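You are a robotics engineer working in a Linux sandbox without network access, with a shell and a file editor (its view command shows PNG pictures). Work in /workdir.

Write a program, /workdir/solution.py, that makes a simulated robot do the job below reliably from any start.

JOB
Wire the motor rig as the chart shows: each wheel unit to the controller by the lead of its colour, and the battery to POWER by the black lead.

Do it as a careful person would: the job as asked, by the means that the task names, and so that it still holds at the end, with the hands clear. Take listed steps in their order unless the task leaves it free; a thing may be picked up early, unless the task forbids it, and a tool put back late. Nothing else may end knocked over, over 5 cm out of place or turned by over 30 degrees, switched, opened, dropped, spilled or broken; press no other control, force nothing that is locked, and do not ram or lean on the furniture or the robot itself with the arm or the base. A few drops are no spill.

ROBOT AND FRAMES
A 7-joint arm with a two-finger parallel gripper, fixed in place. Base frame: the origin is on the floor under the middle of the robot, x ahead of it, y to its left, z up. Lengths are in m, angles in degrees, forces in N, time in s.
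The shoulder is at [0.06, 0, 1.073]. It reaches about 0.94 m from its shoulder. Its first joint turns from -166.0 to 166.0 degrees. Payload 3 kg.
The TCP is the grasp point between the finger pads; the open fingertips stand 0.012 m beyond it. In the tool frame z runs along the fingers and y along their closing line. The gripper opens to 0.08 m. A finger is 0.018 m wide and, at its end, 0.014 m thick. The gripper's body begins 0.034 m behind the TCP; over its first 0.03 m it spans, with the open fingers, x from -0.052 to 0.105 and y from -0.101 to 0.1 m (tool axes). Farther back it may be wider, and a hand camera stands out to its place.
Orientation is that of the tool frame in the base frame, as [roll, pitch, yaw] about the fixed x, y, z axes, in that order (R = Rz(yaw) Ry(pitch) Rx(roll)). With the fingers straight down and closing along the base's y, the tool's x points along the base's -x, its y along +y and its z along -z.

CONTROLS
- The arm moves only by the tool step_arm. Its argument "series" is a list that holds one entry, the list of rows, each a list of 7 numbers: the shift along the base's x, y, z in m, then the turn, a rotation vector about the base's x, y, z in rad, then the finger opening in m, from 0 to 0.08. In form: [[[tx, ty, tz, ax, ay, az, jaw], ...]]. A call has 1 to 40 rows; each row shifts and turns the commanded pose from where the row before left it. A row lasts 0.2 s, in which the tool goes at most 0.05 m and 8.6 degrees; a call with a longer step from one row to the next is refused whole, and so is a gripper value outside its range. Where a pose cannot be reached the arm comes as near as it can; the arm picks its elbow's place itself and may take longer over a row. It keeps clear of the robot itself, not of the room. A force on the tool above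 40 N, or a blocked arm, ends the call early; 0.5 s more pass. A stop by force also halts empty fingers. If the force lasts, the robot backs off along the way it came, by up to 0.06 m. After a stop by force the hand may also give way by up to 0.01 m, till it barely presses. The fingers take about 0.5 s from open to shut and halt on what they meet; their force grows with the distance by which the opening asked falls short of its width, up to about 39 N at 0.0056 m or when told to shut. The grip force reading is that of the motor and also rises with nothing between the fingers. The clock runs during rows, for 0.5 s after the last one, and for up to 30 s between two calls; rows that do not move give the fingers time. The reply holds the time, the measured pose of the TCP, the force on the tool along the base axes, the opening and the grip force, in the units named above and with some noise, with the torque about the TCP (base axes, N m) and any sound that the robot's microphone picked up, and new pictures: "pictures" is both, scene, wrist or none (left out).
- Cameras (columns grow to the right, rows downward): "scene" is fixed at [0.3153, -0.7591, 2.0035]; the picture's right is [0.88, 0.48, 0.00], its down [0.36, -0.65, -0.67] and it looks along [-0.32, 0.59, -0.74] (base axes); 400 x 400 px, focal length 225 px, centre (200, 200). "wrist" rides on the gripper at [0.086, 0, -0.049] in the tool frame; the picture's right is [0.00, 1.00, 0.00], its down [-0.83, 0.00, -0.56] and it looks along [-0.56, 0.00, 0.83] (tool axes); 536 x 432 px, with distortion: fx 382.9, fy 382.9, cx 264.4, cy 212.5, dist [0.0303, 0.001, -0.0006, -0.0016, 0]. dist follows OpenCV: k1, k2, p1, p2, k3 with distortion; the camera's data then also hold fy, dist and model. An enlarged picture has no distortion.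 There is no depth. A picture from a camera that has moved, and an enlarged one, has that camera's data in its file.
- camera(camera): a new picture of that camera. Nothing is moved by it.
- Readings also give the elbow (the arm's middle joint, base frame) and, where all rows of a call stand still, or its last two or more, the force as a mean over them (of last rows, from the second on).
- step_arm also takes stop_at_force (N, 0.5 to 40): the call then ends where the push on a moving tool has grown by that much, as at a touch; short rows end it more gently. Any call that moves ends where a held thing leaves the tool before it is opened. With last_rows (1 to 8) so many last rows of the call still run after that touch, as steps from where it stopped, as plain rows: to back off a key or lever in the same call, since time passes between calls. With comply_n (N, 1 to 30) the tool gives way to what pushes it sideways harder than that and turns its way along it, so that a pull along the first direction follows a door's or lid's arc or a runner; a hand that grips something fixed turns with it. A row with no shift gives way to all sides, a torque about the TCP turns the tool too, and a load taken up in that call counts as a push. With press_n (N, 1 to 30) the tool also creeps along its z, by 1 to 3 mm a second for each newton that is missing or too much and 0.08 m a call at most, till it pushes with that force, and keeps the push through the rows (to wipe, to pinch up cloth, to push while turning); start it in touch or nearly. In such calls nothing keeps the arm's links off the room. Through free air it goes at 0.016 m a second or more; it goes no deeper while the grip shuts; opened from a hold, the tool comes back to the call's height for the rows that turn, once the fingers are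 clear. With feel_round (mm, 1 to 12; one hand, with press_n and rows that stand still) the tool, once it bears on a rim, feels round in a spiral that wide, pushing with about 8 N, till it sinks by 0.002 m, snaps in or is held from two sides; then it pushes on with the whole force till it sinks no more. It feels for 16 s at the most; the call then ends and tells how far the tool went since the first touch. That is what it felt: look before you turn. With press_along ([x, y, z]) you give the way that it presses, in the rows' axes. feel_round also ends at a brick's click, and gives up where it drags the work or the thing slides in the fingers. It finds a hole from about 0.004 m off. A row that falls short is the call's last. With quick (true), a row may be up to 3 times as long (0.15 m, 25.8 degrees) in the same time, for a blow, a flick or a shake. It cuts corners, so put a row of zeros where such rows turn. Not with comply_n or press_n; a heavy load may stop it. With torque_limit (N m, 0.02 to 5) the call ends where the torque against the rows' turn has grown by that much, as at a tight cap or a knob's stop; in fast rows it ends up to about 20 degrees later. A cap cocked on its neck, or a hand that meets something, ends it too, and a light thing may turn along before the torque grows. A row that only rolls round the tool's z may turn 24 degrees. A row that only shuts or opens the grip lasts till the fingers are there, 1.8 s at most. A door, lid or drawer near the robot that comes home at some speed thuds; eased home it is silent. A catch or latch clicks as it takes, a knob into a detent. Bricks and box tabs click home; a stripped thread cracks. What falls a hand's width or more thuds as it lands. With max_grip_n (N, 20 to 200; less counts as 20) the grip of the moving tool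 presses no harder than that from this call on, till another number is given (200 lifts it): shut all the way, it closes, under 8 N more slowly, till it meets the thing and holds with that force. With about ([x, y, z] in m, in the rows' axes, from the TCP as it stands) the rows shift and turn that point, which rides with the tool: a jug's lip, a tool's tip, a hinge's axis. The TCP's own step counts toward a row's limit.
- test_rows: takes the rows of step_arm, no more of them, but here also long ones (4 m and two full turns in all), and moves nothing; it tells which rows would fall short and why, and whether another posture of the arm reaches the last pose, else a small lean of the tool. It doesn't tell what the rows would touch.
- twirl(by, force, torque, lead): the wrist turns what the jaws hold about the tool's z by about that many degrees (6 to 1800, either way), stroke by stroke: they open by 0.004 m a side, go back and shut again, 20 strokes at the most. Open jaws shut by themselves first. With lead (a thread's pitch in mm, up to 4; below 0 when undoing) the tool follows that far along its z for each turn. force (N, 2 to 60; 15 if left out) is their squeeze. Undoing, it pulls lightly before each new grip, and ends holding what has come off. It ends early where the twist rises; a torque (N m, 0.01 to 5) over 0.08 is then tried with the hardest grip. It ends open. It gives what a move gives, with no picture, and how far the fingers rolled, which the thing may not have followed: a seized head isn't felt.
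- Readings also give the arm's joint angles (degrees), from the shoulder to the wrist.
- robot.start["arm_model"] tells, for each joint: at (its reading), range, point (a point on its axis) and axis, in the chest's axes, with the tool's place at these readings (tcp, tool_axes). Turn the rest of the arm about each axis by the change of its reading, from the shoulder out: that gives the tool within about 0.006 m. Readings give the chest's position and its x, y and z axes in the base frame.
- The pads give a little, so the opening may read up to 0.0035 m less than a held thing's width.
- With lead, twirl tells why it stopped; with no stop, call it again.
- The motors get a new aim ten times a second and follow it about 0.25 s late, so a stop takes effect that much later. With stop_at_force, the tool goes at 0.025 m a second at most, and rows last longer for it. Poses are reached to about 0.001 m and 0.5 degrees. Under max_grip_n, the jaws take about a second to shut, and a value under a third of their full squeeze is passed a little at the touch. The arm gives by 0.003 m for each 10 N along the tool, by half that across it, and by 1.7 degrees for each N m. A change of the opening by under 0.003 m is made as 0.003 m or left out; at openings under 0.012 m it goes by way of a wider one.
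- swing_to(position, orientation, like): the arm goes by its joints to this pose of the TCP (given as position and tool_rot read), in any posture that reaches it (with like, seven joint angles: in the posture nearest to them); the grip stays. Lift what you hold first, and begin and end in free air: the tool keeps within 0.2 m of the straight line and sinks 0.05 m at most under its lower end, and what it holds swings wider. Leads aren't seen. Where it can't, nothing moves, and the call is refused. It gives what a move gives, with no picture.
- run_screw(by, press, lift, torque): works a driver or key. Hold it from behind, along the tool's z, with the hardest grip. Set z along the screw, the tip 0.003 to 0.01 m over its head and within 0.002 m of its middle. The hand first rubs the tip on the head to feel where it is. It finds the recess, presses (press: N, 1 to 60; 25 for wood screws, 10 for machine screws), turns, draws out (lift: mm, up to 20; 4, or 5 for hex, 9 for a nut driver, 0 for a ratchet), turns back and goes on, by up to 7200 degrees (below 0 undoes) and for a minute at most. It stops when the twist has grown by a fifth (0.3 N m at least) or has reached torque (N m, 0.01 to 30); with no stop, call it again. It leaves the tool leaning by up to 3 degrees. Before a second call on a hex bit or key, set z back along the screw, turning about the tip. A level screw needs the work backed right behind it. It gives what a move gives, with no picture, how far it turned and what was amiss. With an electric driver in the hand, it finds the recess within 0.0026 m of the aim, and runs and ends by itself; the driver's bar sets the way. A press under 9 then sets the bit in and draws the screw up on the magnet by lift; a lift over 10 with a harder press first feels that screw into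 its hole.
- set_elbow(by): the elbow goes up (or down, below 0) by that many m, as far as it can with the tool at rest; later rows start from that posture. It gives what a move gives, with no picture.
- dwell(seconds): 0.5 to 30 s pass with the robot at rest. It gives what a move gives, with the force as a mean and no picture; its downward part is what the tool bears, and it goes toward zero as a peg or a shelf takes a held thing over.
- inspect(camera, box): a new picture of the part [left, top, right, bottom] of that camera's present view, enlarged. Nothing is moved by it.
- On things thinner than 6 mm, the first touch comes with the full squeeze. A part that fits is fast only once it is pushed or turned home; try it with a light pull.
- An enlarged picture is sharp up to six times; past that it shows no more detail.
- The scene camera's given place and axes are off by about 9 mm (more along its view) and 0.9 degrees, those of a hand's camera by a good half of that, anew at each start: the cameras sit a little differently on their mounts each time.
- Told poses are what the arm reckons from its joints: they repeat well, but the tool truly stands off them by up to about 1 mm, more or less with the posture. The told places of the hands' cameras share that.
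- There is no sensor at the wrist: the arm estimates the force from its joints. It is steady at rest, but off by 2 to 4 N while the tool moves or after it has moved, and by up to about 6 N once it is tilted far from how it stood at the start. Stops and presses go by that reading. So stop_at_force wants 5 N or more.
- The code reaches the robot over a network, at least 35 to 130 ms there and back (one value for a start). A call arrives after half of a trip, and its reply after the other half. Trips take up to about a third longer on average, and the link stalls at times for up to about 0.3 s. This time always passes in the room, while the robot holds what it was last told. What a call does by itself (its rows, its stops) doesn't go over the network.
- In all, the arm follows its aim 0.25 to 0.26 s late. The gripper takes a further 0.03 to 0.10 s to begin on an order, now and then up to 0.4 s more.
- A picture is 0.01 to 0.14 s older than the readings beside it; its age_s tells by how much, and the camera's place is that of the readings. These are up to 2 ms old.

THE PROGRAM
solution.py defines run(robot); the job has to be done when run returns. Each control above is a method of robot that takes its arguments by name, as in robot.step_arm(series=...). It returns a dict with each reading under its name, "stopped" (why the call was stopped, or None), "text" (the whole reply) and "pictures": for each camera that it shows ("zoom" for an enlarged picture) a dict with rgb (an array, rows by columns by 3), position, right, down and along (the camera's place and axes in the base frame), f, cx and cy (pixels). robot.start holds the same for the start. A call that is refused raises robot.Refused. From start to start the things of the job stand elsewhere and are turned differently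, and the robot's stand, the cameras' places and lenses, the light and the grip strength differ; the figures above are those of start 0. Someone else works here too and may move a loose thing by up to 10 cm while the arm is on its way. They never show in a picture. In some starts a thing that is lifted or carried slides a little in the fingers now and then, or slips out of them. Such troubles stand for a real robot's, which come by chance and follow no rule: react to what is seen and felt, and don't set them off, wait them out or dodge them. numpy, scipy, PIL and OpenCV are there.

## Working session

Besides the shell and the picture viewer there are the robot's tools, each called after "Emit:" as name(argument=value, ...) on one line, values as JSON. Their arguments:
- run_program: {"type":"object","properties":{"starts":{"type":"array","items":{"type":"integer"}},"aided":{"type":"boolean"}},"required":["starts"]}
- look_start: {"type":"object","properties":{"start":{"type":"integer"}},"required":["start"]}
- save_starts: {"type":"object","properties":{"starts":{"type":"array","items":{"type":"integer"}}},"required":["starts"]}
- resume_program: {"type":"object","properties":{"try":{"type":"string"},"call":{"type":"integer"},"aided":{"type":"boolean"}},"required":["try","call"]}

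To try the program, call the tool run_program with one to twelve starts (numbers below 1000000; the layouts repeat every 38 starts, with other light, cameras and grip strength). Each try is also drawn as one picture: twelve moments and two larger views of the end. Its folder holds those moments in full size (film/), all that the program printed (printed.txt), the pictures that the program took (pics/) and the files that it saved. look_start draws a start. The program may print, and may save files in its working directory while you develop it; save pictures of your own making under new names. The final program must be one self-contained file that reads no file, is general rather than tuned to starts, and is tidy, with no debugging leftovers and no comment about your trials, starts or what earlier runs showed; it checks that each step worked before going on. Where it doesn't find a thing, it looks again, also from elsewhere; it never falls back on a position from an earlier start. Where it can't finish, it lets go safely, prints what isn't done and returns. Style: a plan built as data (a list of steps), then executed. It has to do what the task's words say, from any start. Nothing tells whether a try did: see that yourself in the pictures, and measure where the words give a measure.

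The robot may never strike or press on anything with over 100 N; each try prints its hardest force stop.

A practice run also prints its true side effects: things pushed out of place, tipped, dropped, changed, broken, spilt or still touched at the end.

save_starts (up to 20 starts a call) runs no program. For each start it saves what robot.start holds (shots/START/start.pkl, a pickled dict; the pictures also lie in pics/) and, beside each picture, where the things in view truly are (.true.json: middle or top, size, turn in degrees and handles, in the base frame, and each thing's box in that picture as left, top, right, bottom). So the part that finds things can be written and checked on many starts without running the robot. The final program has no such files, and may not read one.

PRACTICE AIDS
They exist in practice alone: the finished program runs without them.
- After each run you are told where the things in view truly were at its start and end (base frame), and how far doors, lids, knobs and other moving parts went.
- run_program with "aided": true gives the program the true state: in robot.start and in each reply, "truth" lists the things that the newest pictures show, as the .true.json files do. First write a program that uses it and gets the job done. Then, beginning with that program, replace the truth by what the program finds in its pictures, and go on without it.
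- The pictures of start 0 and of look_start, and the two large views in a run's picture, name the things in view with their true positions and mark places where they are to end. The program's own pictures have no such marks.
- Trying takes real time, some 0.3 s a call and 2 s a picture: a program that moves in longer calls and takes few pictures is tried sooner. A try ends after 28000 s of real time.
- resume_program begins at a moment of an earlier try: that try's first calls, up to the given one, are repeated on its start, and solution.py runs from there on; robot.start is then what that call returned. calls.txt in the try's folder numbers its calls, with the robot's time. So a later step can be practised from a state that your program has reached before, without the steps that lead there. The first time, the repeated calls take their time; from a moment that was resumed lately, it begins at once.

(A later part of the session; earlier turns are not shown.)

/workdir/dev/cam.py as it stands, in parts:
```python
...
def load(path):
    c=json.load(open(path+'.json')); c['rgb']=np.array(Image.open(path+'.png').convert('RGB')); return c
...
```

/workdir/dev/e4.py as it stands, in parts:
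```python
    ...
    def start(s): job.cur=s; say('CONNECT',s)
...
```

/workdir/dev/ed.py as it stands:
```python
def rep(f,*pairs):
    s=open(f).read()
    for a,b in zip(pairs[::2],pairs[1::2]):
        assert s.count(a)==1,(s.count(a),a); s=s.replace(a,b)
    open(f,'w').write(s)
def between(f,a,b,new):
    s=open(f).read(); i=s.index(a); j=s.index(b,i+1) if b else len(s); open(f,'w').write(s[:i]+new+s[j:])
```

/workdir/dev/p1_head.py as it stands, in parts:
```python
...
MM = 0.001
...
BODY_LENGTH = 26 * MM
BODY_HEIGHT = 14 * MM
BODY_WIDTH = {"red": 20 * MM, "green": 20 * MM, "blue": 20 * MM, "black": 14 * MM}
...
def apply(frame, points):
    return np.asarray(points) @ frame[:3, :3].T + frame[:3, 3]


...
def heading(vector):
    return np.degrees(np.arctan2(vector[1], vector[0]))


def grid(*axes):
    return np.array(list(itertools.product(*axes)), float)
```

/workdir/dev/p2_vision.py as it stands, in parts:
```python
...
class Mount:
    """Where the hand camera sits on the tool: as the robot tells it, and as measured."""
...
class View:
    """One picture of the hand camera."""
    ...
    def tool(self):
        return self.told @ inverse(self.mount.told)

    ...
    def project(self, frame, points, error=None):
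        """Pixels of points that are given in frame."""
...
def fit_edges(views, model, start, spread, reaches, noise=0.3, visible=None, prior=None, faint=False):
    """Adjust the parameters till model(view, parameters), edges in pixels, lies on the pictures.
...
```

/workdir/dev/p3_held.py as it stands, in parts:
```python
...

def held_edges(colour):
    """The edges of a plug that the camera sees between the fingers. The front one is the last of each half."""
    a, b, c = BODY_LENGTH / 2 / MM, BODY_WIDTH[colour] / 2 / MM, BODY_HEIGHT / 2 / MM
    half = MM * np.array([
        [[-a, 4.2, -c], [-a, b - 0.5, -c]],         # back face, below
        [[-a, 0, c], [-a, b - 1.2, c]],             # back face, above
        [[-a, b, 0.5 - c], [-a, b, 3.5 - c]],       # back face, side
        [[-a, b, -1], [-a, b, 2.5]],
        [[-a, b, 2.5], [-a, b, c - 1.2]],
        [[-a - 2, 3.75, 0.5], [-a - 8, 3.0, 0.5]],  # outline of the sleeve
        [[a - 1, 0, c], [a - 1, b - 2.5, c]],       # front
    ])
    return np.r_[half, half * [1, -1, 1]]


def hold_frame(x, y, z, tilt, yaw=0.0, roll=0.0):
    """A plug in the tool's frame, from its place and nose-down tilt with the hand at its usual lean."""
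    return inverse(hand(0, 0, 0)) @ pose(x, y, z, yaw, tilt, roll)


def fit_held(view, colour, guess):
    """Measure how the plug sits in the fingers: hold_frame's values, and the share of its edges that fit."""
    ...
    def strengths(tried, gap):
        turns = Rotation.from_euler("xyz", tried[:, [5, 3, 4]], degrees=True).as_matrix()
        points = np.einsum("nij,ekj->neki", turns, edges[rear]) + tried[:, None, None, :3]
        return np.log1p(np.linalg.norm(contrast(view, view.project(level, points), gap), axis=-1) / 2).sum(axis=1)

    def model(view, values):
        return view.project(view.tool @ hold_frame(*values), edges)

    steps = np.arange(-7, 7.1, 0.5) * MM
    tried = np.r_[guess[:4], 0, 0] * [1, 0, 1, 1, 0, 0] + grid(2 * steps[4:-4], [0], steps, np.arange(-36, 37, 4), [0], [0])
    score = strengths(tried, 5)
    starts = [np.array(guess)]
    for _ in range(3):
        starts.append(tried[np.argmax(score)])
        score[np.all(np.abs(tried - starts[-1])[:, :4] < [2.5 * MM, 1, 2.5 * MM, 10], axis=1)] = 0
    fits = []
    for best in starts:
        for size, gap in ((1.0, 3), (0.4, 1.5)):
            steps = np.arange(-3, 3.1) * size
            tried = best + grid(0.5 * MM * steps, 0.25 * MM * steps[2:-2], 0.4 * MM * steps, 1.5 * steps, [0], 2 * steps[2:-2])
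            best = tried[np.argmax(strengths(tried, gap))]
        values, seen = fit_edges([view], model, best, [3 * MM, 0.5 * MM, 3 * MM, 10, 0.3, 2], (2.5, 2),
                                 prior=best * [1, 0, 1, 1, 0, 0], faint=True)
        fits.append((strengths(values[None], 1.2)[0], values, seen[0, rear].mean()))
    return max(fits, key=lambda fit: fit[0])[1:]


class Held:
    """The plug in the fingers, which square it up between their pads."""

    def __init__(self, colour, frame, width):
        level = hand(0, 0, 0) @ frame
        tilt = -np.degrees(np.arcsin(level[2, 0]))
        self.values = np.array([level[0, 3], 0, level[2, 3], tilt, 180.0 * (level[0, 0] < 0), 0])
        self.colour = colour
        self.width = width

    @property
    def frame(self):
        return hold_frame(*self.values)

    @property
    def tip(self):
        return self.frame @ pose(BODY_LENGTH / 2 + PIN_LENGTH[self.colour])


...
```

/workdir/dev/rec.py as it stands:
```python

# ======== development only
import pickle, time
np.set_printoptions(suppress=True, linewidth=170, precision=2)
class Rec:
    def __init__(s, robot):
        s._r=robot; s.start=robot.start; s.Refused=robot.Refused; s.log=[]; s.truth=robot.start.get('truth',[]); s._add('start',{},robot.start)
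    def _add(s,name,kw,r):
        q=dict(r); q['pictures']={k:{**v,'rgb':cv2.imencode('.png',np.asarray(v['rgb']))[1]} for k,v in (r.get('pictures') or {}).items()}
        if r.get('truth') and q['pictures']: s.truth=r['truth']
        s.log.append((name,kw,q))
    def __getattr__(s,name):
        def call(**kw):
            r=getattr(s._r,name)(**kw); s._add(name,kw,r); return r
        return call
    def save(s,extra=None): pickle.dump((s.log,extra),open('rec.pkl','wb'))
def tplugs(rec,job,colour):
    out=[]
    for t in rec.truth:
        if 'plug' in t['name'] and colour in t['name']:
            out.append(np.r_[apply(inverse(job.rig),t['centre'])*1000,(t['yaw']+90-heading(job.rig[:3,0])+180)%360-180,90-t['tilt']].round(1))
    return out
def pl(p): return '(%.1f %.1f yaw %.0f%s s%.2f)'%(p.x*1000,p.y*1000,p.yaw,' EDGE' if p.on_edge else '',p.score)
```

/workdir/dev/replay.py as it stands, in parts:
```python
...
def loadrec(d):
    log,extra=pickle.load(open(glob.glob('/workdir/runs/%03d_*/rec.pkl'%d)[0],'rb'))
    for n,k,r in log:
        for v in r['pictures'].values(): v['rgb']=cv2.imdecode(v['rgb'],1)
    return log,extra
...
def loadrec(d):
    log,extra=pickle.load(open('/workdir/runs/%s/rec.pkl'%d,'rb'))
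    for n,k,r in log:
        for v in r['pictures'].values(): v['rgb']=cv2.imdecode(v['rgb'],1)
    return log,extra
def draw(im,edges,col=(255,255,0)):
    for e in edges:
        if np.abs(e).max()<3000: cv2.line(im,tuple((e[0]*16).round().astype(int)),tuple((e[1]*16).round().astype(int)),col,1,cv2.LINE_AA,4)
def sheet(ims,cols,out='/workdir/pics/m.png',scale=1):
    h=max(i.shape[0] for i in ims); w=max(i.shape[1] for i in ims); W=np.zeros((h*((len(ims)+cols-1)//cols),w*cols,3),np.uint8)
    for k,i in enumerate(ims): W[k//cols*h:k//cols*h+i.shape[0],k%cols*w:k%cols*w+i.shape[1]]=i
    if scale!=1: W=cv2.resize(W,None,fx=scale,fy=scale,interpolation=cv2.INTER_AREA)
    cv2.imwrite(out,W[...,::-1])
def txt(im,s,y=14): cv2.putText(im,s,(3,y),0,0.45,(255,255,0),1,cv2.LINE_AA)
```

```bash
cd /workdir/dev; python3 - <<'E'
exec(open('/workdir/dev/replay.py').read())
log,ex=loadrec('012_start0')
for i in (108,112): print(log[i][1],log[i][2]['text'][:900])
print([ (i,round(log[i][2]['time_s']-log[i-1][2]['time_s'],1)) for i in range(1,53) if 'time_s' in log[i][2] and 'time_s' in log[i-1][2]], log[14][2]['time_s'],log[16][2]['time_s'])
E
sed -n '/^\[81\]/,/^\[91\]/p;/^\[128\]/,/^\[139\]/p;/^\[221\]/,/^\[231\]/p' ../runs/012_start10/log.txt | cut -c1-150;  sed -n '/^\[338\]/,/^\[351\]/p;/^\[418\]/,/^\[428\]/p' ../runs/012_start13/log.txt | cut -c1-150
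```

```text
{'series': [[[0.0005295537957643592, 0.000531105241351526, -7.211433117326749e-10, 0.0, 0.0, 0.0, 0.0], [0.0005295537957643592, 0.000531105241351526, -7.211433117326749e-10, 0.0, 0.0, 0.0, 0.0], [0.0, 0.0, 0.0, 0.0, 0.0, 0.0, 0.0], [0.0, 0.0, 0.0, 0.0, 0.0, 0.0, 0.0]]]} time_s: 177.9
position: [0.5916, 0.5248, 0.7847]
tool_rot: [-179.7, -15.1, -135.0]
contact_force: [-5.8, -3.9, 0.7]
mean force: [-5.36, -3.73, 0.47]
torque: [-0.19, 0.02, 0.11]
gripper_width: 0.0132
grasp_force: 39.4
joint angles: [48.4, 79.0, -12.0, 30.3, 11.4, 86.4, -2.8]
elbow: [0.2892, 0.2321, 1.0539]
joints allow a turn about the tool's z of: [120.0, -210.0]
chest position: [-0.0004, -0.0, 1.0732]
chest axes: [[1.0, 0.0, 0.0001], [0.0, 1.0, 0.0001], [-0.0001, -0.0001, 1.0]]
{'series': [[[0.0005295537957643592, 0.000531105241351526, -7.211433117326749e-10, 0.0, 0.0, 0.0, 0.0], [0.0005295537957643592, 0.000531105241351526, -7.211433117326749e-10, 0.0, 0.0, 0.0, 0.0], [0.0, 0.0, 0.0, 0.0, 0.0, 0.0, 0.0], [0.0, 0.0, 0.0, 0.0, 0.0, 0.0, 0.0]]]} time_s: 182.8
position: [0.5917, 0.5247, 0.7847]
tool_rot: [-179.8, -15.2, -134.9]
contact_force: [-5.6, -2.4, 0.0]
mean force: [-5.71, -2.39, 0.04]
torque: [-0.2, 0.05, 0.12]
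gripper_width: 0.0132
grasp_force: 39.0
joint angles: [47.0, 80.0, -8.1, 28.2, 7.7, 87.3, -2.0]
elbow: [0.2901, 0.2299, 1.0479]
joints allow a turn about the tool's z of: [120.0, -210.0]
chest position: [-0.0004, -0.0, 1.0732]
chest axes: [[1.0, 0.0, 0.0001], [0.0, 1.0, 0.0001], [-0.0001, -0.0001, 1.0]]
[(1, 3.2), (2, 2.4), (3, 1.9), (4, 2.6), (5, 3.3), (6, 1.8), (7, 1.8), (8, 1.8), (9, 14.6), (10, 2.4), (11, 2.4), (12, 1.2), (13, 1.4), (14, 1.5), (17, 1.2), (18, 1.2), (19, 1.3), (20, 1.4), (21, 1.4), (22, 1.3), (23, 1.4), (24, 1.4), (25, 1.4), (26, 1.3), (27, 1.4), (28, 1.0), (29, 1.1), (30, 1.0), (31, 4.0), (32, 2.5), (33, 2.3), (34, 1.2), (35, 1.4), (36, 1.6), (39, 1.1), (40, 1.2), (41, 1.4), (42, 1.4), (43, 1.3), (44, 1.4), (45, 1.4), (46, 1.4), (47, 1.4), (48, 1.4), (49, 0.9), (50, 1.2), (51, 1.1), (52, 2.4)] 42.3 44.4
[81]   hold [  2.12   0.02 -11.87  -4.79  -0.05   0.16] 1101111011 err [-0.09  0.38  0.24] -1.2 yaw 0.0
[84]        [-1.9 -0.2 -0.7] F [-0.6  1.4 -0.7] 
[85]     STOP stopped in row 2: it sank and bears again, or is held from two sides; the commanded pose is now the measured one
[85]        [4.1 0.2 1. ] F [-8.3  0.9  1. ] 
[86]        [4.2 0.2 1. ] F [-10.6  -3.1   4.4] 
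[87]        [4.4 0.2 0.9] F [-13.3  -3.5   5.3] 
[88]        [7.6 0.3 0.6] F [-9.5 -2.3  2.7] snap
[89]        [7.7 0.4 0.6] F [-6.4 -1.2  2. ] 
[91] CONNECT black lead to the controller
[128]   hold [  1.28  -0.03 -11.13   2.06   0.05   0.22] 1111111111 err [-0.74 -0.56 -0.42] 0.5 yaw 0.0
[131]        [-1.6 -0.2  0. ] F [-1.  -0.2 -0.4] 
[132]     STOP stopped in row 2: it sank and bears again, or is held from two sides; the commanded pose is now the measured one
[132]        [ 4.5 -0.   0.2] F [-8.7  1.4  1.1] 
[133]        [4.5 0.  0.2] F [-10.2   0.    2.2] 
[134]        [ 4.6 -0.   0.1] F [-12.8  -0.4   3. ] 
[135]        [ 5.4  0.  -0.1] F [-15.7  -0.9   6. ] 
[136]        [8.5 0.2 0.3] F [-10.3  -0.3   3.6] snap
[137]        [8.5 0.2 0.3] F [-6.5 -1.1  2.5] 
[139] CONNECT green lead to the controller
[221]   LAY DOWN
[227]     heard thud
[227]   saw black (-92.1 -296.2 yaw -44 s0.89) [ -91.8 -295.4  -33.   -44.     0. ]
[231]   picked True 0.0132 38.4 [  2.18   0.   -10.76  -0.18   0.     0.  ]
[338]   hold [  2.05   0.03 -11.42   4.24  -0.03   0.03] 1011110110 err [ 1.1   0.26 -0.5 ] 6.9 yaw -0.1
[341]        [-1.8 -0.4  0.1] F [-0.7  0.1 -0.2] 
[342]     STOP stopped in row 2: it sank and bears again, or is held from two sides; the commanded pose is now the measured one
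[342]        [ 4.3  0.1 -2.3] F [-8.2 -0.2  1.3] 
[343]        [ 4.3  0.  -2.3] F [-6.9 -1.   1.7] 
[344]        [ 4.7  0.1 -2.3] F [-9.9 -2.7  2.9] 
[345]        [ 5.3  0.1 -2.3] F [-14.   -3.3   3.8] 
[346]        [ 5.5  0.2 -2.3] F [-16.   -3.4   4.4] 
[347]        [ 8.2 -0.  -2.4] F [-15.3  -4.4   4.4] 
[348]        [ 9.6 -0.  -2.5] F [-12.8  -2.9   3.5] snap
[349]        [ 9.6 -0.  -2.5] F [-5.4 -1.8  2.7] 
[351] CONNECT red lead to the wheel unit
[418]   hold [  2.58   0.04 -10.68  -1.72  -0.02   0.08] 1101111011 err [ 0.3  -0.33  0.73] -0.7 yaw -0.1
[421]        [-1.7 -0.1  0.2] F [-1.9 -1.2  0.6] 
[422]     STOP stopped in row 2: it sank and bears again, or is held from two sides; the commanded pose is now the measured one
[422]        [4.6 0.2 0.6] F [-8.3 -0.9  1.5] 
[423]        [4.6 0.2 0.7] F [-9.9 -4.5  4.2] 
[424]        [4.7 0.3 0.6] F [-12.3  -4.8   4.7] 
[425]        [5.1 0.3 0.6] F [-15.2  -5.4   5.7] 
[426]        [8.9 0.4 0.6] F [-9.2 -4.3  3.9] snap
[427]        [8.8 0.3 0.5] F [-7.2 -3.8  3.8] 
[429] CONNECT black lead to the controller
[430]   saw black (-112.6 -184.6 yaw 16 s0.92) [-113.1 -184.5  -33.    15.9    0. ] [ -97.7 -286.4  -32.9    2.9    0. ]
[434]   picked True 0.0132 40.0 [  1.86   0.   -10.93   0.09   0.     0.  ]
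[436]   hold [  3.14   0.01 -16.14  23.43  -0.04   0.24] 1011010110 err [ 1.6  -0.06 -5.25] 22.7 yaw -0.1
[439]        [-1.1  0.4  0.5] F [-0.7 -0.  -0.7] 
[440]        [-0.2  0.1  0.4] F [-1.  -0.6 -0.3] 
[441]        [ 1.7 -0.4  0.6] F [-0.4 -0.   0.2] 
[442]        [3.1 0.3 0.2] F [-0.3 -1.2  0.7] 
[443]        [4.1 0.1 0.1] F [-1.2 -1.   0.4] 
[444]        [ 4.9 -0.2  0.2] F [-2.6 -0.4  0.9] 
[445]        [ 5.1 -0.3  0.2] F [-8.  -1.2  1.6] 
[446]        [ 5.1 -0.2  0.1] F [-10.8  -0.9   2.1] 
[447]        [ 5.2 -0.2 -0. ] F [-17.4  -1.7   3.5] 
[448]        [ 5.2 -0.2 -0. ] F [-20.4  -1.6   3.9] 
[449]        [ 5.3 -0.1 -0.1] F [-23.3  -1.3   4.3] 
[450]        [ 5.3 -0.1 -0.3] F [-29.7  -2.    5.5] 
[453]   hold [  1.96   0.06 -18.77   7.87  -0.06   0.17] 1010110101 err [ 3.3   0.33 -7.22] 8.6 yaw -0.1
[456]        [-2.1 -0.3  0. ] F [-1.2 -1.   0.5] 
[457]        [ 1.6 -0.3 -4. ] F [-7.8 -0.6  0.3] 
[458]        [ 1.7 -0.2 -4.1] F [-11.2  -4.    2.5] 
[461]   hold [ -2.15  -0.26 -21.23 -17.88  -0.01   0.14] 1110111101 err [ -2.54  -0.88 -11.51] -17.0 yaw -0.1
[469]   LAY DOWN
[475]   saw black (-98.6 -69.1 yaw 0 s0.96) [-99.6 -69.3 -33.1  -0.1   0. ]
[479]   picked True 0.0129 39.3 [  2.01   0.   -11.63  -0.09   0.     0.  ]
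[481]   hold [  3.35   0.01 -17.18  23.96  -0.     0.02] 1011010111 err [ 0.82  0.01 -4.76] 23.3 yaw -0.1
[484]        [-1.  -0.8  0.5] F [-1.3 -1.  -0.5] 
[485]        [0.1 0.1 0.6] F [-0.4 -0.7 -0.8] 
[486]        [ 1.1 -0.2  0.6] F [-1.  -0.7  0.4] 
[487]        [ 2.8 -0.6  0.6] F [-1.2 -0.5  0.6] 
[488]        [ 4.6 -0.4  0.6] F [ 0.1 -1.  -0. ] 
[489]        [ 5.2 -0.8  0.7] F [-0.7 -1.4 -0.7] 
[490]        [ 5.4 -0.7  0.7] F [-6.7 -2.4  0.4] 
[491]        [ 5.4 -0.7  0.6] F [-9.5 -2.1  0.8] 
[492]        [ 5.5 -0.7  0.6] F [-12.4  -1.8   1.3] 
[493]        [ 5.6 -0.7  0.5] F [-16.1  -3.    2. ] 
[494]        [ 5.6 -0.6  0.5] F [-21.9  -2.4   3. ] 
[495]        [ 5.6 -0.6  0.3] F [-24.7  -2.1   3.4] 
[496]        [ 5.8 -0.4 -0.2] F [-28.2  -3.7   3.4] 
[499]   hold [  1.92   0.04 -19.73   8.63  -0.03   0.08] 1010110101 err [ 3.5  -0.35 -7.24] 8.9 yaw -0.1
[502]        [-1.6  0.4  0.1] F [-1.2 -0.8  0.5] 
[503]        [ 1.7  0.6 -3.9] F [-7.8 -0.7  0.6] 
[504]        [ 1.9  0.6 -3.9] F [-13.6  -4.1   3.2] 
[507]   hold [  2.28   0.09 -17.51  21.51   0.01  -0.19] 1111111110 err [ 1.07 -0.4  -5.16] 21.9 yaw -0.1
[510]        [-1.1  0.1  0.2] F [-1.8 -0.5  0.1] 
[511]        [ 4.1 -0.7  0.6] F [-7.6 -1.   0.1] 
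[512]        [ 4.2 -0.8  0.6] F [-10.4   0.8  -0.8] 
[513]        [ 4.3 -0.9  0.6] F [-17.2   0.1   0.6] 
[514]        [ 4.3 -0.8  0.5] F [-20.    0.5   1.1] 
[515]        [ 4.4 -0.9  0.4] F [-22.9   0.8   1.6] 
[516]        [ 4.4 -0.9  0.3] F [-29.2  -0.2   3. ] 
[517]   LAY DOWN
[520]     STOP stopped in row 12: the force on the tool changed by as much as was asked; the commanded pose now lies on the row's line, as far along a
[523]   saw black (-97.8 -70.6 yaw 0 s0.96) [-98.2 -70.7 -33.1   0.9   0. ]
[527]   picked True 0.0132 40.3 [  1.32   0.   -11.13  -0.19   0.     0.  ]
[529]   hold [  2.64   0.11 -16.07  23.55  -0.08   0.32] 1011010110 err [ 1.03  0.09 -4.87] 23.2 yaw -0.1
[532]        [-1.4  0.   0.6] F [-0.8 -1.7 -0.5] 
[533]        [-0.2 -0.2  0.2] F [-1.  -1.2 -0.7] 
[534]        [2. 0. 0.] F [-1.  -1.1 -0.5] 
[535]        [ 2.8 -0.1 -0.1] F [-1.2 -1.8 -0.3] 
[536]        [4.7 0.  0.3] F [ 0.3 -1.3  0.2] 
[537]        [5.  0.1 0.2] F [-3.3 -1.3  0.2] 
[538]        [5.2 0.1 0.2] F [-7.4 -1.3  0.7] 
[539]        [5.3 0.1 0.2] F [-12.6  -0.6   1.8] 
[540]        [ 5.2  0.2 -0. ] F [-15.8  -0.6   2.9] 
[541]        [ 5.2  0.3 -0.2] F [-18.1  -0.4   3.4] 
[542]        [ 5.3  0.3 -0.3] F [-21.9  -1.6   4.1] 
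[543]        [ 5.3  0.3 -0.3] F [-27.8  -1.1   5.2] 
[546]   hold [  1.52   0.1  -18.64   8.35  -0.06   0.17] 1010110101 err [ 3.53  0.56 -7.19] 8.1 yaw -0.1
[549]        [-2.3  0.8 -0.2] F [-1.6 -2.3 -0.2] 
[550]        [ 1.7 -1.5 -3.9] F [-7.9 -1.   0.2] 
[551]        [ 1.7 -1.4 -3.9] F [-11.3  -3.4   1.7] 
[554]   hold [ -6.97  -0.06 -18.42  -8.27   0.02  -0.01] 1110111111 err [-7.27  0.23 -9.  ] -8.4 yaw -0.1
[565]        [-1.3  0.4 -3.7] F [-28.9 -16.1   7.1] 
[566]     STOP stopped in row 4: the force on the tool passed its limit at 40 N (the readings are from after the stop); the commanded pose is now the 
[566]        [-1.2  0.3 -3.7] F [-35.6 -17.8   9.7] 
[567]   LAY DOWN
[573]   saw black (-98.3 -66.4 yaw 1 s0.95) [-98.1 -66.5 -33.1   0.9   0. ]
[577]   picked True 0.0132 40.1 [  1.75   0.   -11.03   0.01   0.     0.  ]
[579]   hold [  3.08   0.04 -15.78  23.51  -0.06   0.25] 1011010111 err [ 1.08 -0.17 -4.12] 23.9 yaw 0.9
[582]        [-1.7  0.4  0.3] F [-0.4 -1.4  0.2] 
[583]        [-0.7 -0.2  0.2] F [-1.4 -1.3 -0.3] 
[584]        [1.2 0.5 0.3] F [-1.  -1.5  0.3] 
[585]        [1.9 0.5 0.1] F [ 0.  -1.1  0.5] 
[586]        [ 4.1 -0.2  0. ] F [-0.8 -1.2  0.2] 
[587]        [ 4.9  0.2 -0.2] F [-3.4 -1.4 -0.7] 
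[588]        [ 5.   0.2 -0.3] F [-7.2 -0.1  0.1] 
[589]        [ 5.   0.2 -0.3] F [-10.9  -1.3   0.9] 
[590]        [ 5.2  0.2 -0.4] F [-16.5  -0.6   1.8] 
[591]        [ 5.2  0.2 -0.5] F [-19.9  -0.1   2.3] 
[592]        [ 5.2  0.2 -0.5] F [-23.6  -1.3   3. ] 
[593]        [ 5.3  0.2 -0.6] F [-26.5  -1.    3.5] 
[596]   hold [  2.28   0.09 -18.62   7.95  -0.04   0.05] 1010110101 err [ 3.52 -0.1  -7.38] 8.7 yaw 0.9
[599]        [-1.8 -0.5 -0.3] F [-0.2 -2.1 -0.6] 
[600]        [ 1.7  0.2 -4. ] F [-7.9 -1.   0.7] 
[601]        [ 1.7  0.2 -4.1] F [-12.6  -3.9   3. ] 
[604]   hold [  6.17  -0.05 -21.79  -0.2    0.04   0.26] 1111010111 err [  5.64   0.06 -10.79] 0.9 yaw -0.1
[607]        [-1.8 -0.2  0. ] F [-1.2 -1.1 -0.3] 
[608]        [ 4.3  0.7 -0.2] F [-7.8 -1.1  0.6] 
[609]        [ 4.5  0.1 -0.4] F [-14.6  -0.2   1.2] 
[610]        [ 4.5  0.1 -0.5] F [-17.8   0.1   1.8] 
[611]        [ 4.4  0.1 -0.6] F [-21.    0.3   2.6] 
[612]        [ 4.5  0.1 -0.7] F [-28.2  -0.9   4.5] 
[613]   LAY DOWN
[619]   saw black (-97.6 -69.8 yaw 1 s0.95) [-98.2 -69.3 -33.1   0.9   0. ]
[623]   picked True 0.0132 40.2 [  1.4    0.   -11.03  -0.09   0.     0.  ]
[625]   hold [  7.97   0.45 -18.3   21.32  -0.02  -0.13] 1111011100 err [ 6.3   0.24 -7.81] 20.9 yaw 0.9
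[628]        [-1.8 -0.3  0.1] F [-1.6 -1.2 -0.2] 
[629]        [ 0.  -0.   0.2] F [-0.4 -1.5 -0.4] 
[630]        [ 1.4 -0.3  0.4] F [-1.  -1.6  0.9] 
[631]        [2.8 0.4 0.2] F [-1.2 -2.1 -0.9] 
[632]        [4.  0.1 0.3] F [-1.4 -1.3 -0.1] 
[633]        [ 5.7 -0.5  0.5] F [-0.9 -0.3  1.3] 
[634]        [6.8 0.5 0.2] F [-0.4 -1.1  1.4] 
[635]        [ 8.8 -0.1  0.1] F [-0.4 -0.7 -0.5] 
[636]        [ 9.6 -0.4  0.2] F [-0.8 -0.4 -0.5] 
[637]        [10.   0.2  0.2] F [-3.6 -0.4  0.6] 
[638]        [10.2  0.3  0.1] F [-10.1  -1.2   2.1] 
[639]        [10.2  0.2 -0. ] F [-13.   -1.    2.5] 
[640]        [10.3  0.3 -0.1] F [-15.9  -0.6   3. ] 
[641]        [10.3  0.3 -0.2] F [-22.6  -1.2   4.3] 
[642]        [10.4  0.3 -0.3] F [-25.5  -0.9   4.4] 
[645]   hold [  5.38   0.42 -19.78   8.48  -0.03  -0.1 ] 1010110100 err [ 6.66  0.36 -7.35] 9.0 yaw -0.1
[648]        [-1.5 -0.5  0.2] F [-0.1 -0.9  0.4] 
[649]        [ 5.3  0.7 -2.8] F [-7.8 -1.1  0.6] 
[650]        [ 5.4  0.5 -2.9] F [-9.4 -1.6  2.1] 
[651]        [ 5.5  0.5 -3. ] F [-15.1  -1.3   3.5] 
[652]        [ 5.5  0.5 -3. ] F [-18.8  -2.6   4.6] 
[653]        [ 5.5  0.5 -3.1] F [-21.7  -2.4   5.3] 
[654]        [ 5.6  0.5 -3.3] F [-27.4  -2.    6.9] 
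[657]   hold [  3.35   0.23 -16.74  20.85  -0.02  -0.16] 1111111100 err [ 2.67  0.92 -5.82] 21.0 yaw -0.1
[660]        [-1.8 -0.2  0. ] F [-1.4 -0.6  1.2] 
[661]        [5.6 0.7 0.9] F [-7.7 -1.   0.4] 
[662]        [5.7 0.3 0.9] F [-13.7  -0.5   1.9] 
[663]        [5.7 0.2 0.8] F [-17.2  -0.3   2.5] 
[664]        [5.8 0.3 0.6] F [-20.9  -1.5   3.2] 
[665]        [5.8 0.3 0.5] F [-23.9  -1.3   3.7] 
[666]        [5.8 0.3 0.5] F [-29.8  -0.6   4.8] 
[667]   LAY DOWN
[673]   saw black (-98.3 -69.8 yaw 0 s0.95) [-98.9 -70.  -33.1  -0.1   0. ]
[677]   picked True 0.0129 39.8 [  2.07   0.   -11.44   0.11   0.     0.  ]
[679]   hold [  3.24   0.03 -16.57  23.58  -0.02   0.09] 1011010110 err [ 1.19  0.26 -4.67] 22.8 yaw -0.1
[682]        [-1.7  0.3  0.5] F [-0.4 -1.7 -0.7] 
[683]        [ 0.2 -0.2  0.2] F [-1.2 -1.1  0.1] 
[684]        [ 0.9 -0.3  0.4] F [-0.7 -1.3  0.1] 
[685]        [2.7 0.3 0.1] F [-1.  -0.5  1.1] 
[686]        [ 4.1 -0.2  0.5] F [-1.6 -1.1  0.6] 
[687]        [ 4.8 -0.5  0.2] F [-1.2 -1.3 -0.2] 
[688]        [ 5.  -0.3  0. ] F [-7.6 -2.5  0.8] 
[689]        [ 5.  -0.4  0. ] F [-10.4  -2.1   1.1] 
[690]        [ 5.1 -0.3 -0.1] F [-13.3  -1.8   1.6] 
[691]        [ 5.2 -0.3 -0.1] F [-19.8  -2.3   3.4] 
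[692]        [ 5.1 -0.3 -0.3] F [-22.4  -2.2   3.7] 
[693]        [ 5.1 -0.2 -0.4] F [-25.2  -2.1   4.2] 
[696]   hold [  2.09   0.05 -19.43   7.29  -0.05   0.11] 1010110101 err [ 4.02  0.14 -7.72] 7.0 yaw -0.1
[699]        [-2.  -0.1  0. ] F [-0.1 -0.6  0.9] 
[700]        [ 1.7 -0.7 -3.5] F [-7.8 -1.1  0.7] 
[701]        [ 1.7 -0.6 -3.5] F [-10.1  -5.3   2.3] 
[704]   hold [ -6.77  -0.25 -19.37 -13.24   0.03   0.06] 1110011101 err [-7.26 -0.39 -9.43] -13.1 yaw -0.1
[716]     STOP stopped in row 4: the force on the tool passed its limit at 40 N (the readings are from after the stop); the commanded pose is now the 
[717]   LAY DOWN
[722]   TROUBLE in connect the plug does not go in
[722] CONNECT green lead to the wheel unit
[723]   saw green (-63.6 -146.6 yaw -11 s0.96) [ -63.6 -146.4  -33.   -11.1    0. ]
[727]   picked True 0.0191 40.0 [  2.05   0.   -12.11   0.12   0.     0.  ]
[729]   hold [  1.91  -0.1  -10.96  -2.74   0.06   0.17] 1101111011 err [-0.28  0.19  0.12] -1.8 yaw 0.9
[732]        [-2.   0.4  0. ] F [-1.  -1.4  1.7] 
[733]        [-0.3 -0.4  0.8] F [-3.7 -0.3  2.7] 
[734]        [ 0.7 -0.3  1. ] F [-4.2 -1.2  3.1] 
[735]        [ 1.6 -0.3  0.9] F [-5.  -2.   3.2] 
[736]        [ 2.2 -0.4  0.9] F [-9.6 -2.5  4.4] 
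[739]   hold [  1.03  -0.31 -16.13  25.35   0.03   0.09] 1111011101 err [-0.95 -0.62 -4.56] 25.9 yaw 0.9
[742]        [-1.9  0.5  0.2] F [-1.3 -0.9  0.3] 
[743]        [ 3.1 -0.4 -3.3] F [-8.1 -0.9  0.6] 
[744]        [ 3.1  0.4 -3.5] F [-8.8 -3.4  1.1] 
[745]        [ 3.1  0.4 -3.6] F [-14.6  -3.2   2.2] 
[746]        [ 3.1  0.4 -3.6] F [-16.8  -2.9   1.1] 
[747]        [ 3.1  0.4 -3.6] F [-20.2  -2.3   3.3] 
[748]        [ 3.   0.5 -3.6] F [-26.3  -3.    2.4] 
[751]   hold [  4.97  -0.29 -13.57   2.52   0.05   0.59] 1110011111 err [ 4.09 -0.32 -0.89] 4.8 yaw -0.1
[754]        [-1.7 -0.   0.3] F [-0.9 -0.3  0.5] 
[755]     STOP stopped in row 2: it sank and bears again, or is held from two sides; the commanded pose is now the measured one
[755]        [ 7.4 -0.2 -2.5] F [-9.  -1.7  0.7] 
[756]        [ 7.3 -0.2 -2.6] F [-8.1 -0.2  2. ] 
[757]        [ 7.4 -0.2 -2.5] F [-11.7  -1.1   3. ] 
[758]        [ 8.  -0.2 -2.6] F [-14.8  -1.1   4.4] 
[759]        [10.7 -0.1 -2.6] F [-11.   -0.4   2.6] snap
[760]        [10.8 -0.1 -2.6] F [-3.5 -0.9  0. ] 
[762] CONNECT blue lead to the controller
[763]   saw blue (-178.9 91.9 yaw -43 s0.92) [-178.6   92.   -33.2  -43.1    0. ]
[767]   picked True 0.0191 40.1 [  1.73   0.   -11.7    0.24   0.     0.  ]
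[769]   hold [  1.99  -0.04 -13.35  11.09   0.01  -0.05] 1111010110 err [ 1.04 -0.12 -1.78] 12.9 yaw 0.9
[772]        [-1.2  0.2  0.7] F [-1.  -1.2  0.8] 
[773]        [-0.3 -0.2  0.8] F [-1.4 -0.3  0.9] 
[774]        [ 1.2  0.2 -0.2] F [-2.6 -1.3  0.8] 
[775]        [ 1.2  0.2 -0.3] F [-5.  -1.   1.2] 
[776]        [ 1.2  0.2 -0.3] F [-11.8  -2.3   2.8] 
[779]   hold [  1.84   0.06 -12.9    9.24  -0.03   0.03] 1111111010 err [ 0.88  0.65 -1.67] 11.2 yaw 0.9
[782]        [-1.7 -0.   0.1] F [-0.7 -1.2  0.5] 
[783]     STOP stopped in row 2: it sank and bears again, or is held from two sides; the commanded pose is now the measured one
[783]        [ 3.1  0.1 -4.6] F [-8.5 -1.3  0.7] 
[784]        [ 3.4  0.1 -4.6] F [-7.8 -2.4  2. ] 
[785]        [ 3.4  0.  -4.6] F [-11.2  -2.3   2.7] 
[786]        [ 3.5  0.  -4.6] F [-14.   -2.1   3.4] 
[787]        [ 3.7 -0.1 -4.7] F [-20.8  -3.2   5.1] 
[788]        [ 4.  -0.1 -4.8] F [-23.5  -3.3   5.7] 
[789]        [ 4.2 -0.1 -4.8] F [-27.4  -3.4   8.1] 
[792]   hold [ -0.25   0.24 -15.05  24.57  -0.08   0.28] 1111111110 err [-0.67  1.03 -3.83] 24.3 yaw 0.9
[795]        [-1.9 -0.  -0.2] F [-0.4 -1.7  1.2] 
[796]        [2.2 0.2 0.7] F [-8.1 -1.   0.3] 
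[797]        [ 2.1 -0.4  0.3] F [-13.2   0.    1.4] 
[798]   LAY DOWN
[804]   saw blue (-92.9 -6.3 yaw -26 s0.85) [-93.8  -5.7 -32.1 -26.1   6. ]
[808]   picked True 0.0191 40.1 [  1.57   0.   -10.48  -0.17   0.     0.  ]
[810]   hold [ -1.87   0.12 -13.46  24.51  -0.06   0.28] 1110111101 err [-3.    0.19 -3.29] 23.1 yaw -0.1
[813]        [-1.2 -0.4  0.2] F [ 0.  -1.6  0.2] 
[814]        [-0.2 -0.1 -0.1] F [-0.7 -0.7 -0.5] 
[815]        [ 0.5 -0.2 -0.2] F [-3.8 -0.4  0. ] 
[816]        [ 0.5 -0.1 -0.3] F [-7.7 -1.4  0.9] 
[817]        [ 0.4 -0.1 -0.5] F [-13.1  -1.3   1.9] 
[820]   hold [  1.66   0.07 -11.26   4.27  -0.01   0.14] 1101011111 err [ 1.51 -0.16 -0.22] 4.2 yaw -0.1
[823]        [-1.4 -0.4 -0.2] F [-0.8 -1.3 -0.1] 
[824]     STOP stopped in row 2: it sank and bears again, or is held from two sides; the commanded pose is now the measured one
[824]        [ 5.4  0.1 -1.4] F [-8.9 -0.8  0.3] 
[825]        [ 5.4  0.  -1.4] F [-8.  -2.8  1.8] 
[826]        [ 5.4  0.  -1.4] F [-10.7  -2.7   2.5] 
[827]        [ 5.7  0.1 -1.4] F [-13.   -2.4   3.1] 
[828]        [ 9.  -0.  -1.3] F [-9.3 -1.5  2.3] snap
[829]        [ 9.  -0.  -1.3] F [-1.8 -0.8  0.1] 
```

```bash
cd /workdir/dev; python3 - <<'E'
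import json,glob,numpy as np,pickle
for k in range(20):
    T={}
    for f in glob.glob('/workdir/shots/%d/pics/*.true.json'%k):
        d=json.load(open(f)); d=d if isinstance(d,list) else d['things']
        for t in d: T[(t['name'],tuple(t.get('centre',[0])))]=t
    P=np.array([c for n,c in T if 'plug' in n]); ch=[c for n,c in T if 'chart' in n]
    s=pickle.load(open('/workdir/shots/%d/start.pkl'%k,'rb')); sh=np.add(s['chest position'],s['arm_model']['point'][0])
    print(k,len(P),P.mean(0)[:2].round(2),'rmax %.2f'%np.hypot(*(P-sh)[:,:2].T).max(),ch,sh.round(2))
print({k:np.round(v,3).tolist() for k,v in s['arm_model'].items() if k in('range',)})
E
```

```text
0 8 [0.5  0.53] rmax 0.80 [] [0.06 0.   1.07]
1 6 [0.45 0.36] rmax 0.58 [(0.71, 0.504, 0.873)] [0.06 0.   1.07]
2 7 [0.36 0.47] rmax 0.65 [] [0.06 0.   1.07]
3 7 [0.35 0.45] rmax 0.60 [] [0.06 0.   1.07]
4 8 [0.45 0.5 ] rmax 0.77 [] [ 0.06 -0.    1.07]
5 3 [0.6 0.3] rmax 0.65 [] [0.06 0.   1.07]
6 2 [0.5  0.34] rmax 0.56 [] [ 0.06 -0.    1.07]
7 5 [0.44 0.42] rmax 0.60 [(0.605, 0.708, 0.873)] [0.06 0.   1.07]
8 3 [0.6  0.31] rmax 0.66 [] [ 0.06 -0.    1.07]
9 8 [0.52 0.41] rmax 0.69 [] [ 0.06 -0.    1.07]
10 5 [0.45 0.44] rmax 0.66 [] [0.06 0.   1.07]
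11 7 [0.54 0.43] rmax 0.74 [] [ 0.06 -0.    1.07]
12 8 [0.48 0.43] rmax 0.69 [] [ 0.06 -0.    1.07]
13 8 [0.35 0.49] rmax 0.68 [] [0.06 0.   1.07]
14 1 [0.72 0.35] rmax 0.75 [] [0.06 0.   1.07]
15 7 [0.5  0.43] rmax 0.74 [] [0.06 0.   1.07]
16 8 [0.47 0.41] rmax 0.66 [] [ 0.06 -0.    1.07]
17 3 [0.63 0.26] rmax 0.69 [] [ 0.06 -0.    1.07]
18 6 [0.38 0.39] rmax 0.61 [(0.533, 0.704, 0.873)] [ 0.06 -0.    1.07]
19 2 [0.55 0.45] rmax 0.68 [] [0.06 0.   1.07]
{'range': [[-164.0, 164.0], [-99.0, 99.0], [-164.0, 164.0], [6.0, 174.0], [-164.0, 164.0], [-33.0, 179.0], [-209.0, 119.0]]}
```

```bash
cd /workdir/dev; python3 - <<'E'
exec(open('/workdir/dev/replay.py').read())
log,ex=loadrec('012_start0')
for i,(n,k,r) in enumerate(log):
    if r.get('heard')=='snap' or i<9: print(i,round(np.hypot(r['position'][0]-0.06,r['position'][1]),3),r['joint angles'])
E
```

```text
0 0.528 [78.7, -3.5, 7.7, 122.0, 0.6, 61.5, 86.1]
1 0.45 [86.8, -22.6, -0.3, 131.1, -0.1, 66.8, -0.1]
2 0.45 [75.0, -23.1, -10.5, 131.3, -4.8, 66.5, 4.0]
3 0.554 [73.8, 0.7, -7.5, 116.1, 0.3, 63.3, 21.0]
4 0.523 [57.6, -4.8, -20.7, 122.2, -1.8, 62.4, -7.5]
5 0.735 [45.6, 43.9, -16.9, 89.2, 21.4, 40.1, -26.3]
6 0.716 [59.5, 40.8, -18.1, 95.2, 19.5, 36.8, -13.2]
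7 0.728 [72.2, 43.0, -19.2, 91.8, 17.4, 38.3, 1.0]
8 0.769 [80.8, 50.4, -18.2, 77.8, 14.1, 44.8, 15.6]
27 0.781 [37.8, 60.3, -13.8, 70.4, 22.0, 42.0, -28.7]
48 0.821 [78.2, 73.1, -17.1, 46.6, 14.5, 53.3, 21.4]
70 0.76 [68.4, 56.7, -16.9, 78.6, 18.7, 37.9, 0.9]
91 0.753 [64.8, 54.9, -16.2, 81.9, 19.5, 35.6, -3.7]
185 0.75 [43.9, 52.8, 0.8, 83.5, -1.0, 33.4, -0.2]
207 0.757 [35.5, 55.0, 1.1, 78.4, 0.1, 38.7, -9.2]
229 0.75 [46.9, 53.3, 1.5, 81.9, -2.2, 36.1, 4.4]
250 0.785 [62.9, 60.8, 0.2, 67.4, -3.7, 43.8, 20.3]
```

```bash
cd /workdir/dev; python3 - <<'E'
from ed import *
between('p3_held.py','def held_edges','def hold_frame','''def held_edges(colour):
    """The edges of a plug's body that the camera sees between the fingers."""
    a, b, c = BODY_LENGTH / 2 / MM, BODY_WIDTH[colour] / 2 / MM, BODY_HEIGHT / 2 / MM - 0.07
    half = MM * np.array([
        [[-a, 4.2, -c], [-a, b - 0.5, -c]],         # back face, below
        [[-a, 0, c], [-a, b - 1.2, c]],             # back face, above
        [[-a, b, 0.4 - c], [-a, b, 2.2 - c]],       # back face, side
        [[-a, b, 2.2 - c], [-a, b, 4.2 - c]],
        [[-a, b, 0], [-a, b, c - 2.5]],
        [[a - 1, 0, c], [a - 1, b - 2.5, c]],       # front, above
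    ])
    return np.r_[half, half * [1, -1, 1]]


''')
between('p3_held.py','    fits = []','class Held','''    fits = []
    for best, credit in zip(starts, (1.5, 0, 0, 0)):
        for size, gap in ((1.0, 3), (0.4, 1.5)):
            steps = np.arange(-3, 3.1) * size
            tried = best + grid(0.5 * MM * steps, 0.25 * MM * steps[2:-2], 0.4 * MM * steps, 1.5 * steps, [0], 2 * steps[2:-2])
            best = tried[np.argmax(strengths(tried, gap))]
        best, _ = refine(best, best[3], 10, (2.5, 2))
        fits.append((strengths(best[None], 1.2)[0] + credit - abs(best[3] - guess[3]) / 15, best))
    best = max(fits, key=lambda fit: fit[0])[1]
    if abs(best[3] - guess[3]) < 4.5:       # within the picture's doubt: the known tilt counts too
        return refine(best, guess[3], 0.2, (4, 2.5))
    return refine(best, best[3], 10, (4, 2.5))


''')
rep('p3_held.py','''    def model(view, values):
        return view.project(view.tool @ hold_frame(*values), edges)
''','''    def refine(start, tilt, doubt, reaches):
        values, seen = fit_edges([view], lambda v, p: v.project(v.tool @ hold_frame(*p), edges), start,
                                 [3 * MM, 0.3 * MM, 3 * MM, doubt, 0.2, 1.5], reaches, noise=0.5,
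                                 prior=[start[0], 0, start[2], tilt, 0, 0], faint=True)
        return values, seen[0, rear].mean()
''')
E
cat > th.py <<'E'
exec(open('/workdir/dev/replay.py').read())
U=np.array([1e3,1e3,1e3,1,1,1]); ims=[]; pats=[a for a in sys.argv[1:] if a[0]!='-']
def heldview(h,k='zoom'):
    m=Mount(); m.told,m.error=h['mount']; return View(h[k],m,h['jaw'])
rng=np.random.default_rng(0)
for f in sorted(sum((glob.glob('/workdir/dev/held/%s.pkl'%p) for p in pats),[])):
    E=[]; t0=time.time(); H=pickle.load(open(f,'rb'))
    if not H: continue
    L=open('/workdir/runs/%s/log.txt'%H[0]['run']).read().split('\n')
    for h in H:
        k=[j for j,l in enumerate(L) if l.startswith('[%d]   hold'%h['i'])]
        if not k or 'picked' not in L[k[0]-1]: continue
        g=np.array(L[k[0]-1].split('[')[2].strip(']').split(),float)/U
        if '-r' in sys.argv: g=g+rng.uniform(-1,1,6)*[5,0,4,0,0,0]/U+[0,0,0,rng.choice([-15,-8,8,15]),0,0]
        v=heldview(h); val,q=fit_held(v,h['colour'],g); P=v.tool@hold_frame(*val); t=h['truth']
        e=np.r_[(apply(P,[-0.0005,0,0])-t['centre'])@h['rig'][:3,:3]*1000,np.degrees(np.arcsin(-P[2,0]))-90+t['tilt'],heading(P[:3,0])-90-t['yaw']]; E.append(e)
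        bad=abs(e[3])>1.8 or abs(e[2])>1.3 or abs(e[0])>1.5 or q<0.7
        if bad or '-v' in sys.argv:
            print(' ',h['i'],h['colour'],(val*U).round(1),'q%.2f'%q,e.round(1))
            im=(255*(v.rgb/255)**0.6).astype(np.uint8); draw(im,v.project(P,held_edges(h['colour']))); txt(im,'%s %d'%(h['run'],h['i'])); ims.append(im)
    E=np.array(E); print(f.split('/')[-1],len(E),'median',np.median(E,0),'std',E.std(0),'t %.1f'%((time.time()-t0)/len(E)))
if ims: sheet(ims[:8],4,scale=0.7)
E
python3 th.py '012*'; python3 th.py '012*' -r
```

```text
012_start0.pkl 9 median [-0.32  0.88  0.11  0.02  0.11] std [0.42 0.3  0.41 0.32 0.5 ] t 0.6
  98 black [  0.7   0.1 -10.4   0.1  -0.   -0.2] q0.80 [-1.6 -0.1  1.1 -0.1 -0.1]
  233 black [  3.    0.  -11.5  -0.4  -0.    0. ] q1.00 [ 0.2 -0.3 -0.6  2.8 -0.1]
012_start10.pkl 11 median [-0.12 -0.26  0.39 -0.11 -0.01] std [0.59 0.33 0.48 0.96 0.6 ] t 0.5
  15 black [  3.9   0.  -11.4  -0.2  -0.   -0.1] q1.00 [ 0.3  0.1 -0.9  2.8 -0. ]
  61 black [  1.2  -0.  -10.8   6.    0.    0.3] q1.00 [-0.3 -0.1 -1.3  6.1  0.1]
  168 black [ -0.1  -0.2 -11.1   6.4  -0.   -0.1] q0.80 [-2.2 -0.2 -1.1  6.4  0.1]
  219 black [  1.8  -0.1 -12.6  10.5  -0.   -0.1] q1.00 [ 0.2 -0.4 -2.1 10.5  0.3]
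012_start13.pkl 19 median [-0.01 -0.1   0.01  0.28 -0.02] std [0.68 0.25 0.74 2.86 0.45] t 0.5
  15 black [  2.8  -0.1 -11.2   2.3   0.   -0. ] q1.00 [ 0.8  0.5 -0.3  2.2 -0.2]
  101 black [  2.5  -0.  -11.6   2.3   0.    0.1] q1.00 [-0.1  0.9 -0.8  2.2  0. ]
  217 blue [  2.3   0.1 -10.7   1.1  -0.   -0.2] q1.00 [0.6 1.  0.1 2.1 0.8]
012_start0.pkl 9 median [-0.29  0.88  0.07  0.27  0.1 ] std [0.56 0.3  0.47 1.19 0.5 ] t 0.5
  98 black [  1.9  -0.  -11.4   2.3   0.   -0.1] q0.90 [-0.5 -0.2  0.1  2.1 -0. ]
  233 black [  2.7   0.  -11.2  -1.1  -0.    0.1] q1.00 [-0.  -0.3 -0.3  2.  -0.2]
012_start10.pkl 11 median [-0.24 -0.26  0.35 -0.35 -0.01] std [0.36 0.32 0.3  1.07 0.57] t 0.5
  61 black [  1.8   0.  -11.6   7.9  -0.    0.1] q1.00 [ 0.3 -0.1 -2.   7.9 -0. ]
  168 black [  1.4  -0.  -12.8  10.8   0.    0.1] q1.00 [-0.7 -0.1 -2.8 10.8  0.1]
  219 black [  1.8  -0.1 -12.6  10.5  -0.   -0.1] q1.00 [ 0.2 -0.4 -2.1 10.5  0.3]
  270 black [  2.8   0.  -11.7   5.5   0.   -0.2] q1.00 [ 0.9 -0.  -1.4  5.7  0.3]
012_start13.pkl 19 median [ 0.06 -0.03 -0.1   0.35 -0.02] std [0.38 0.24 0.95 3.66 0.44] t 0.5
```

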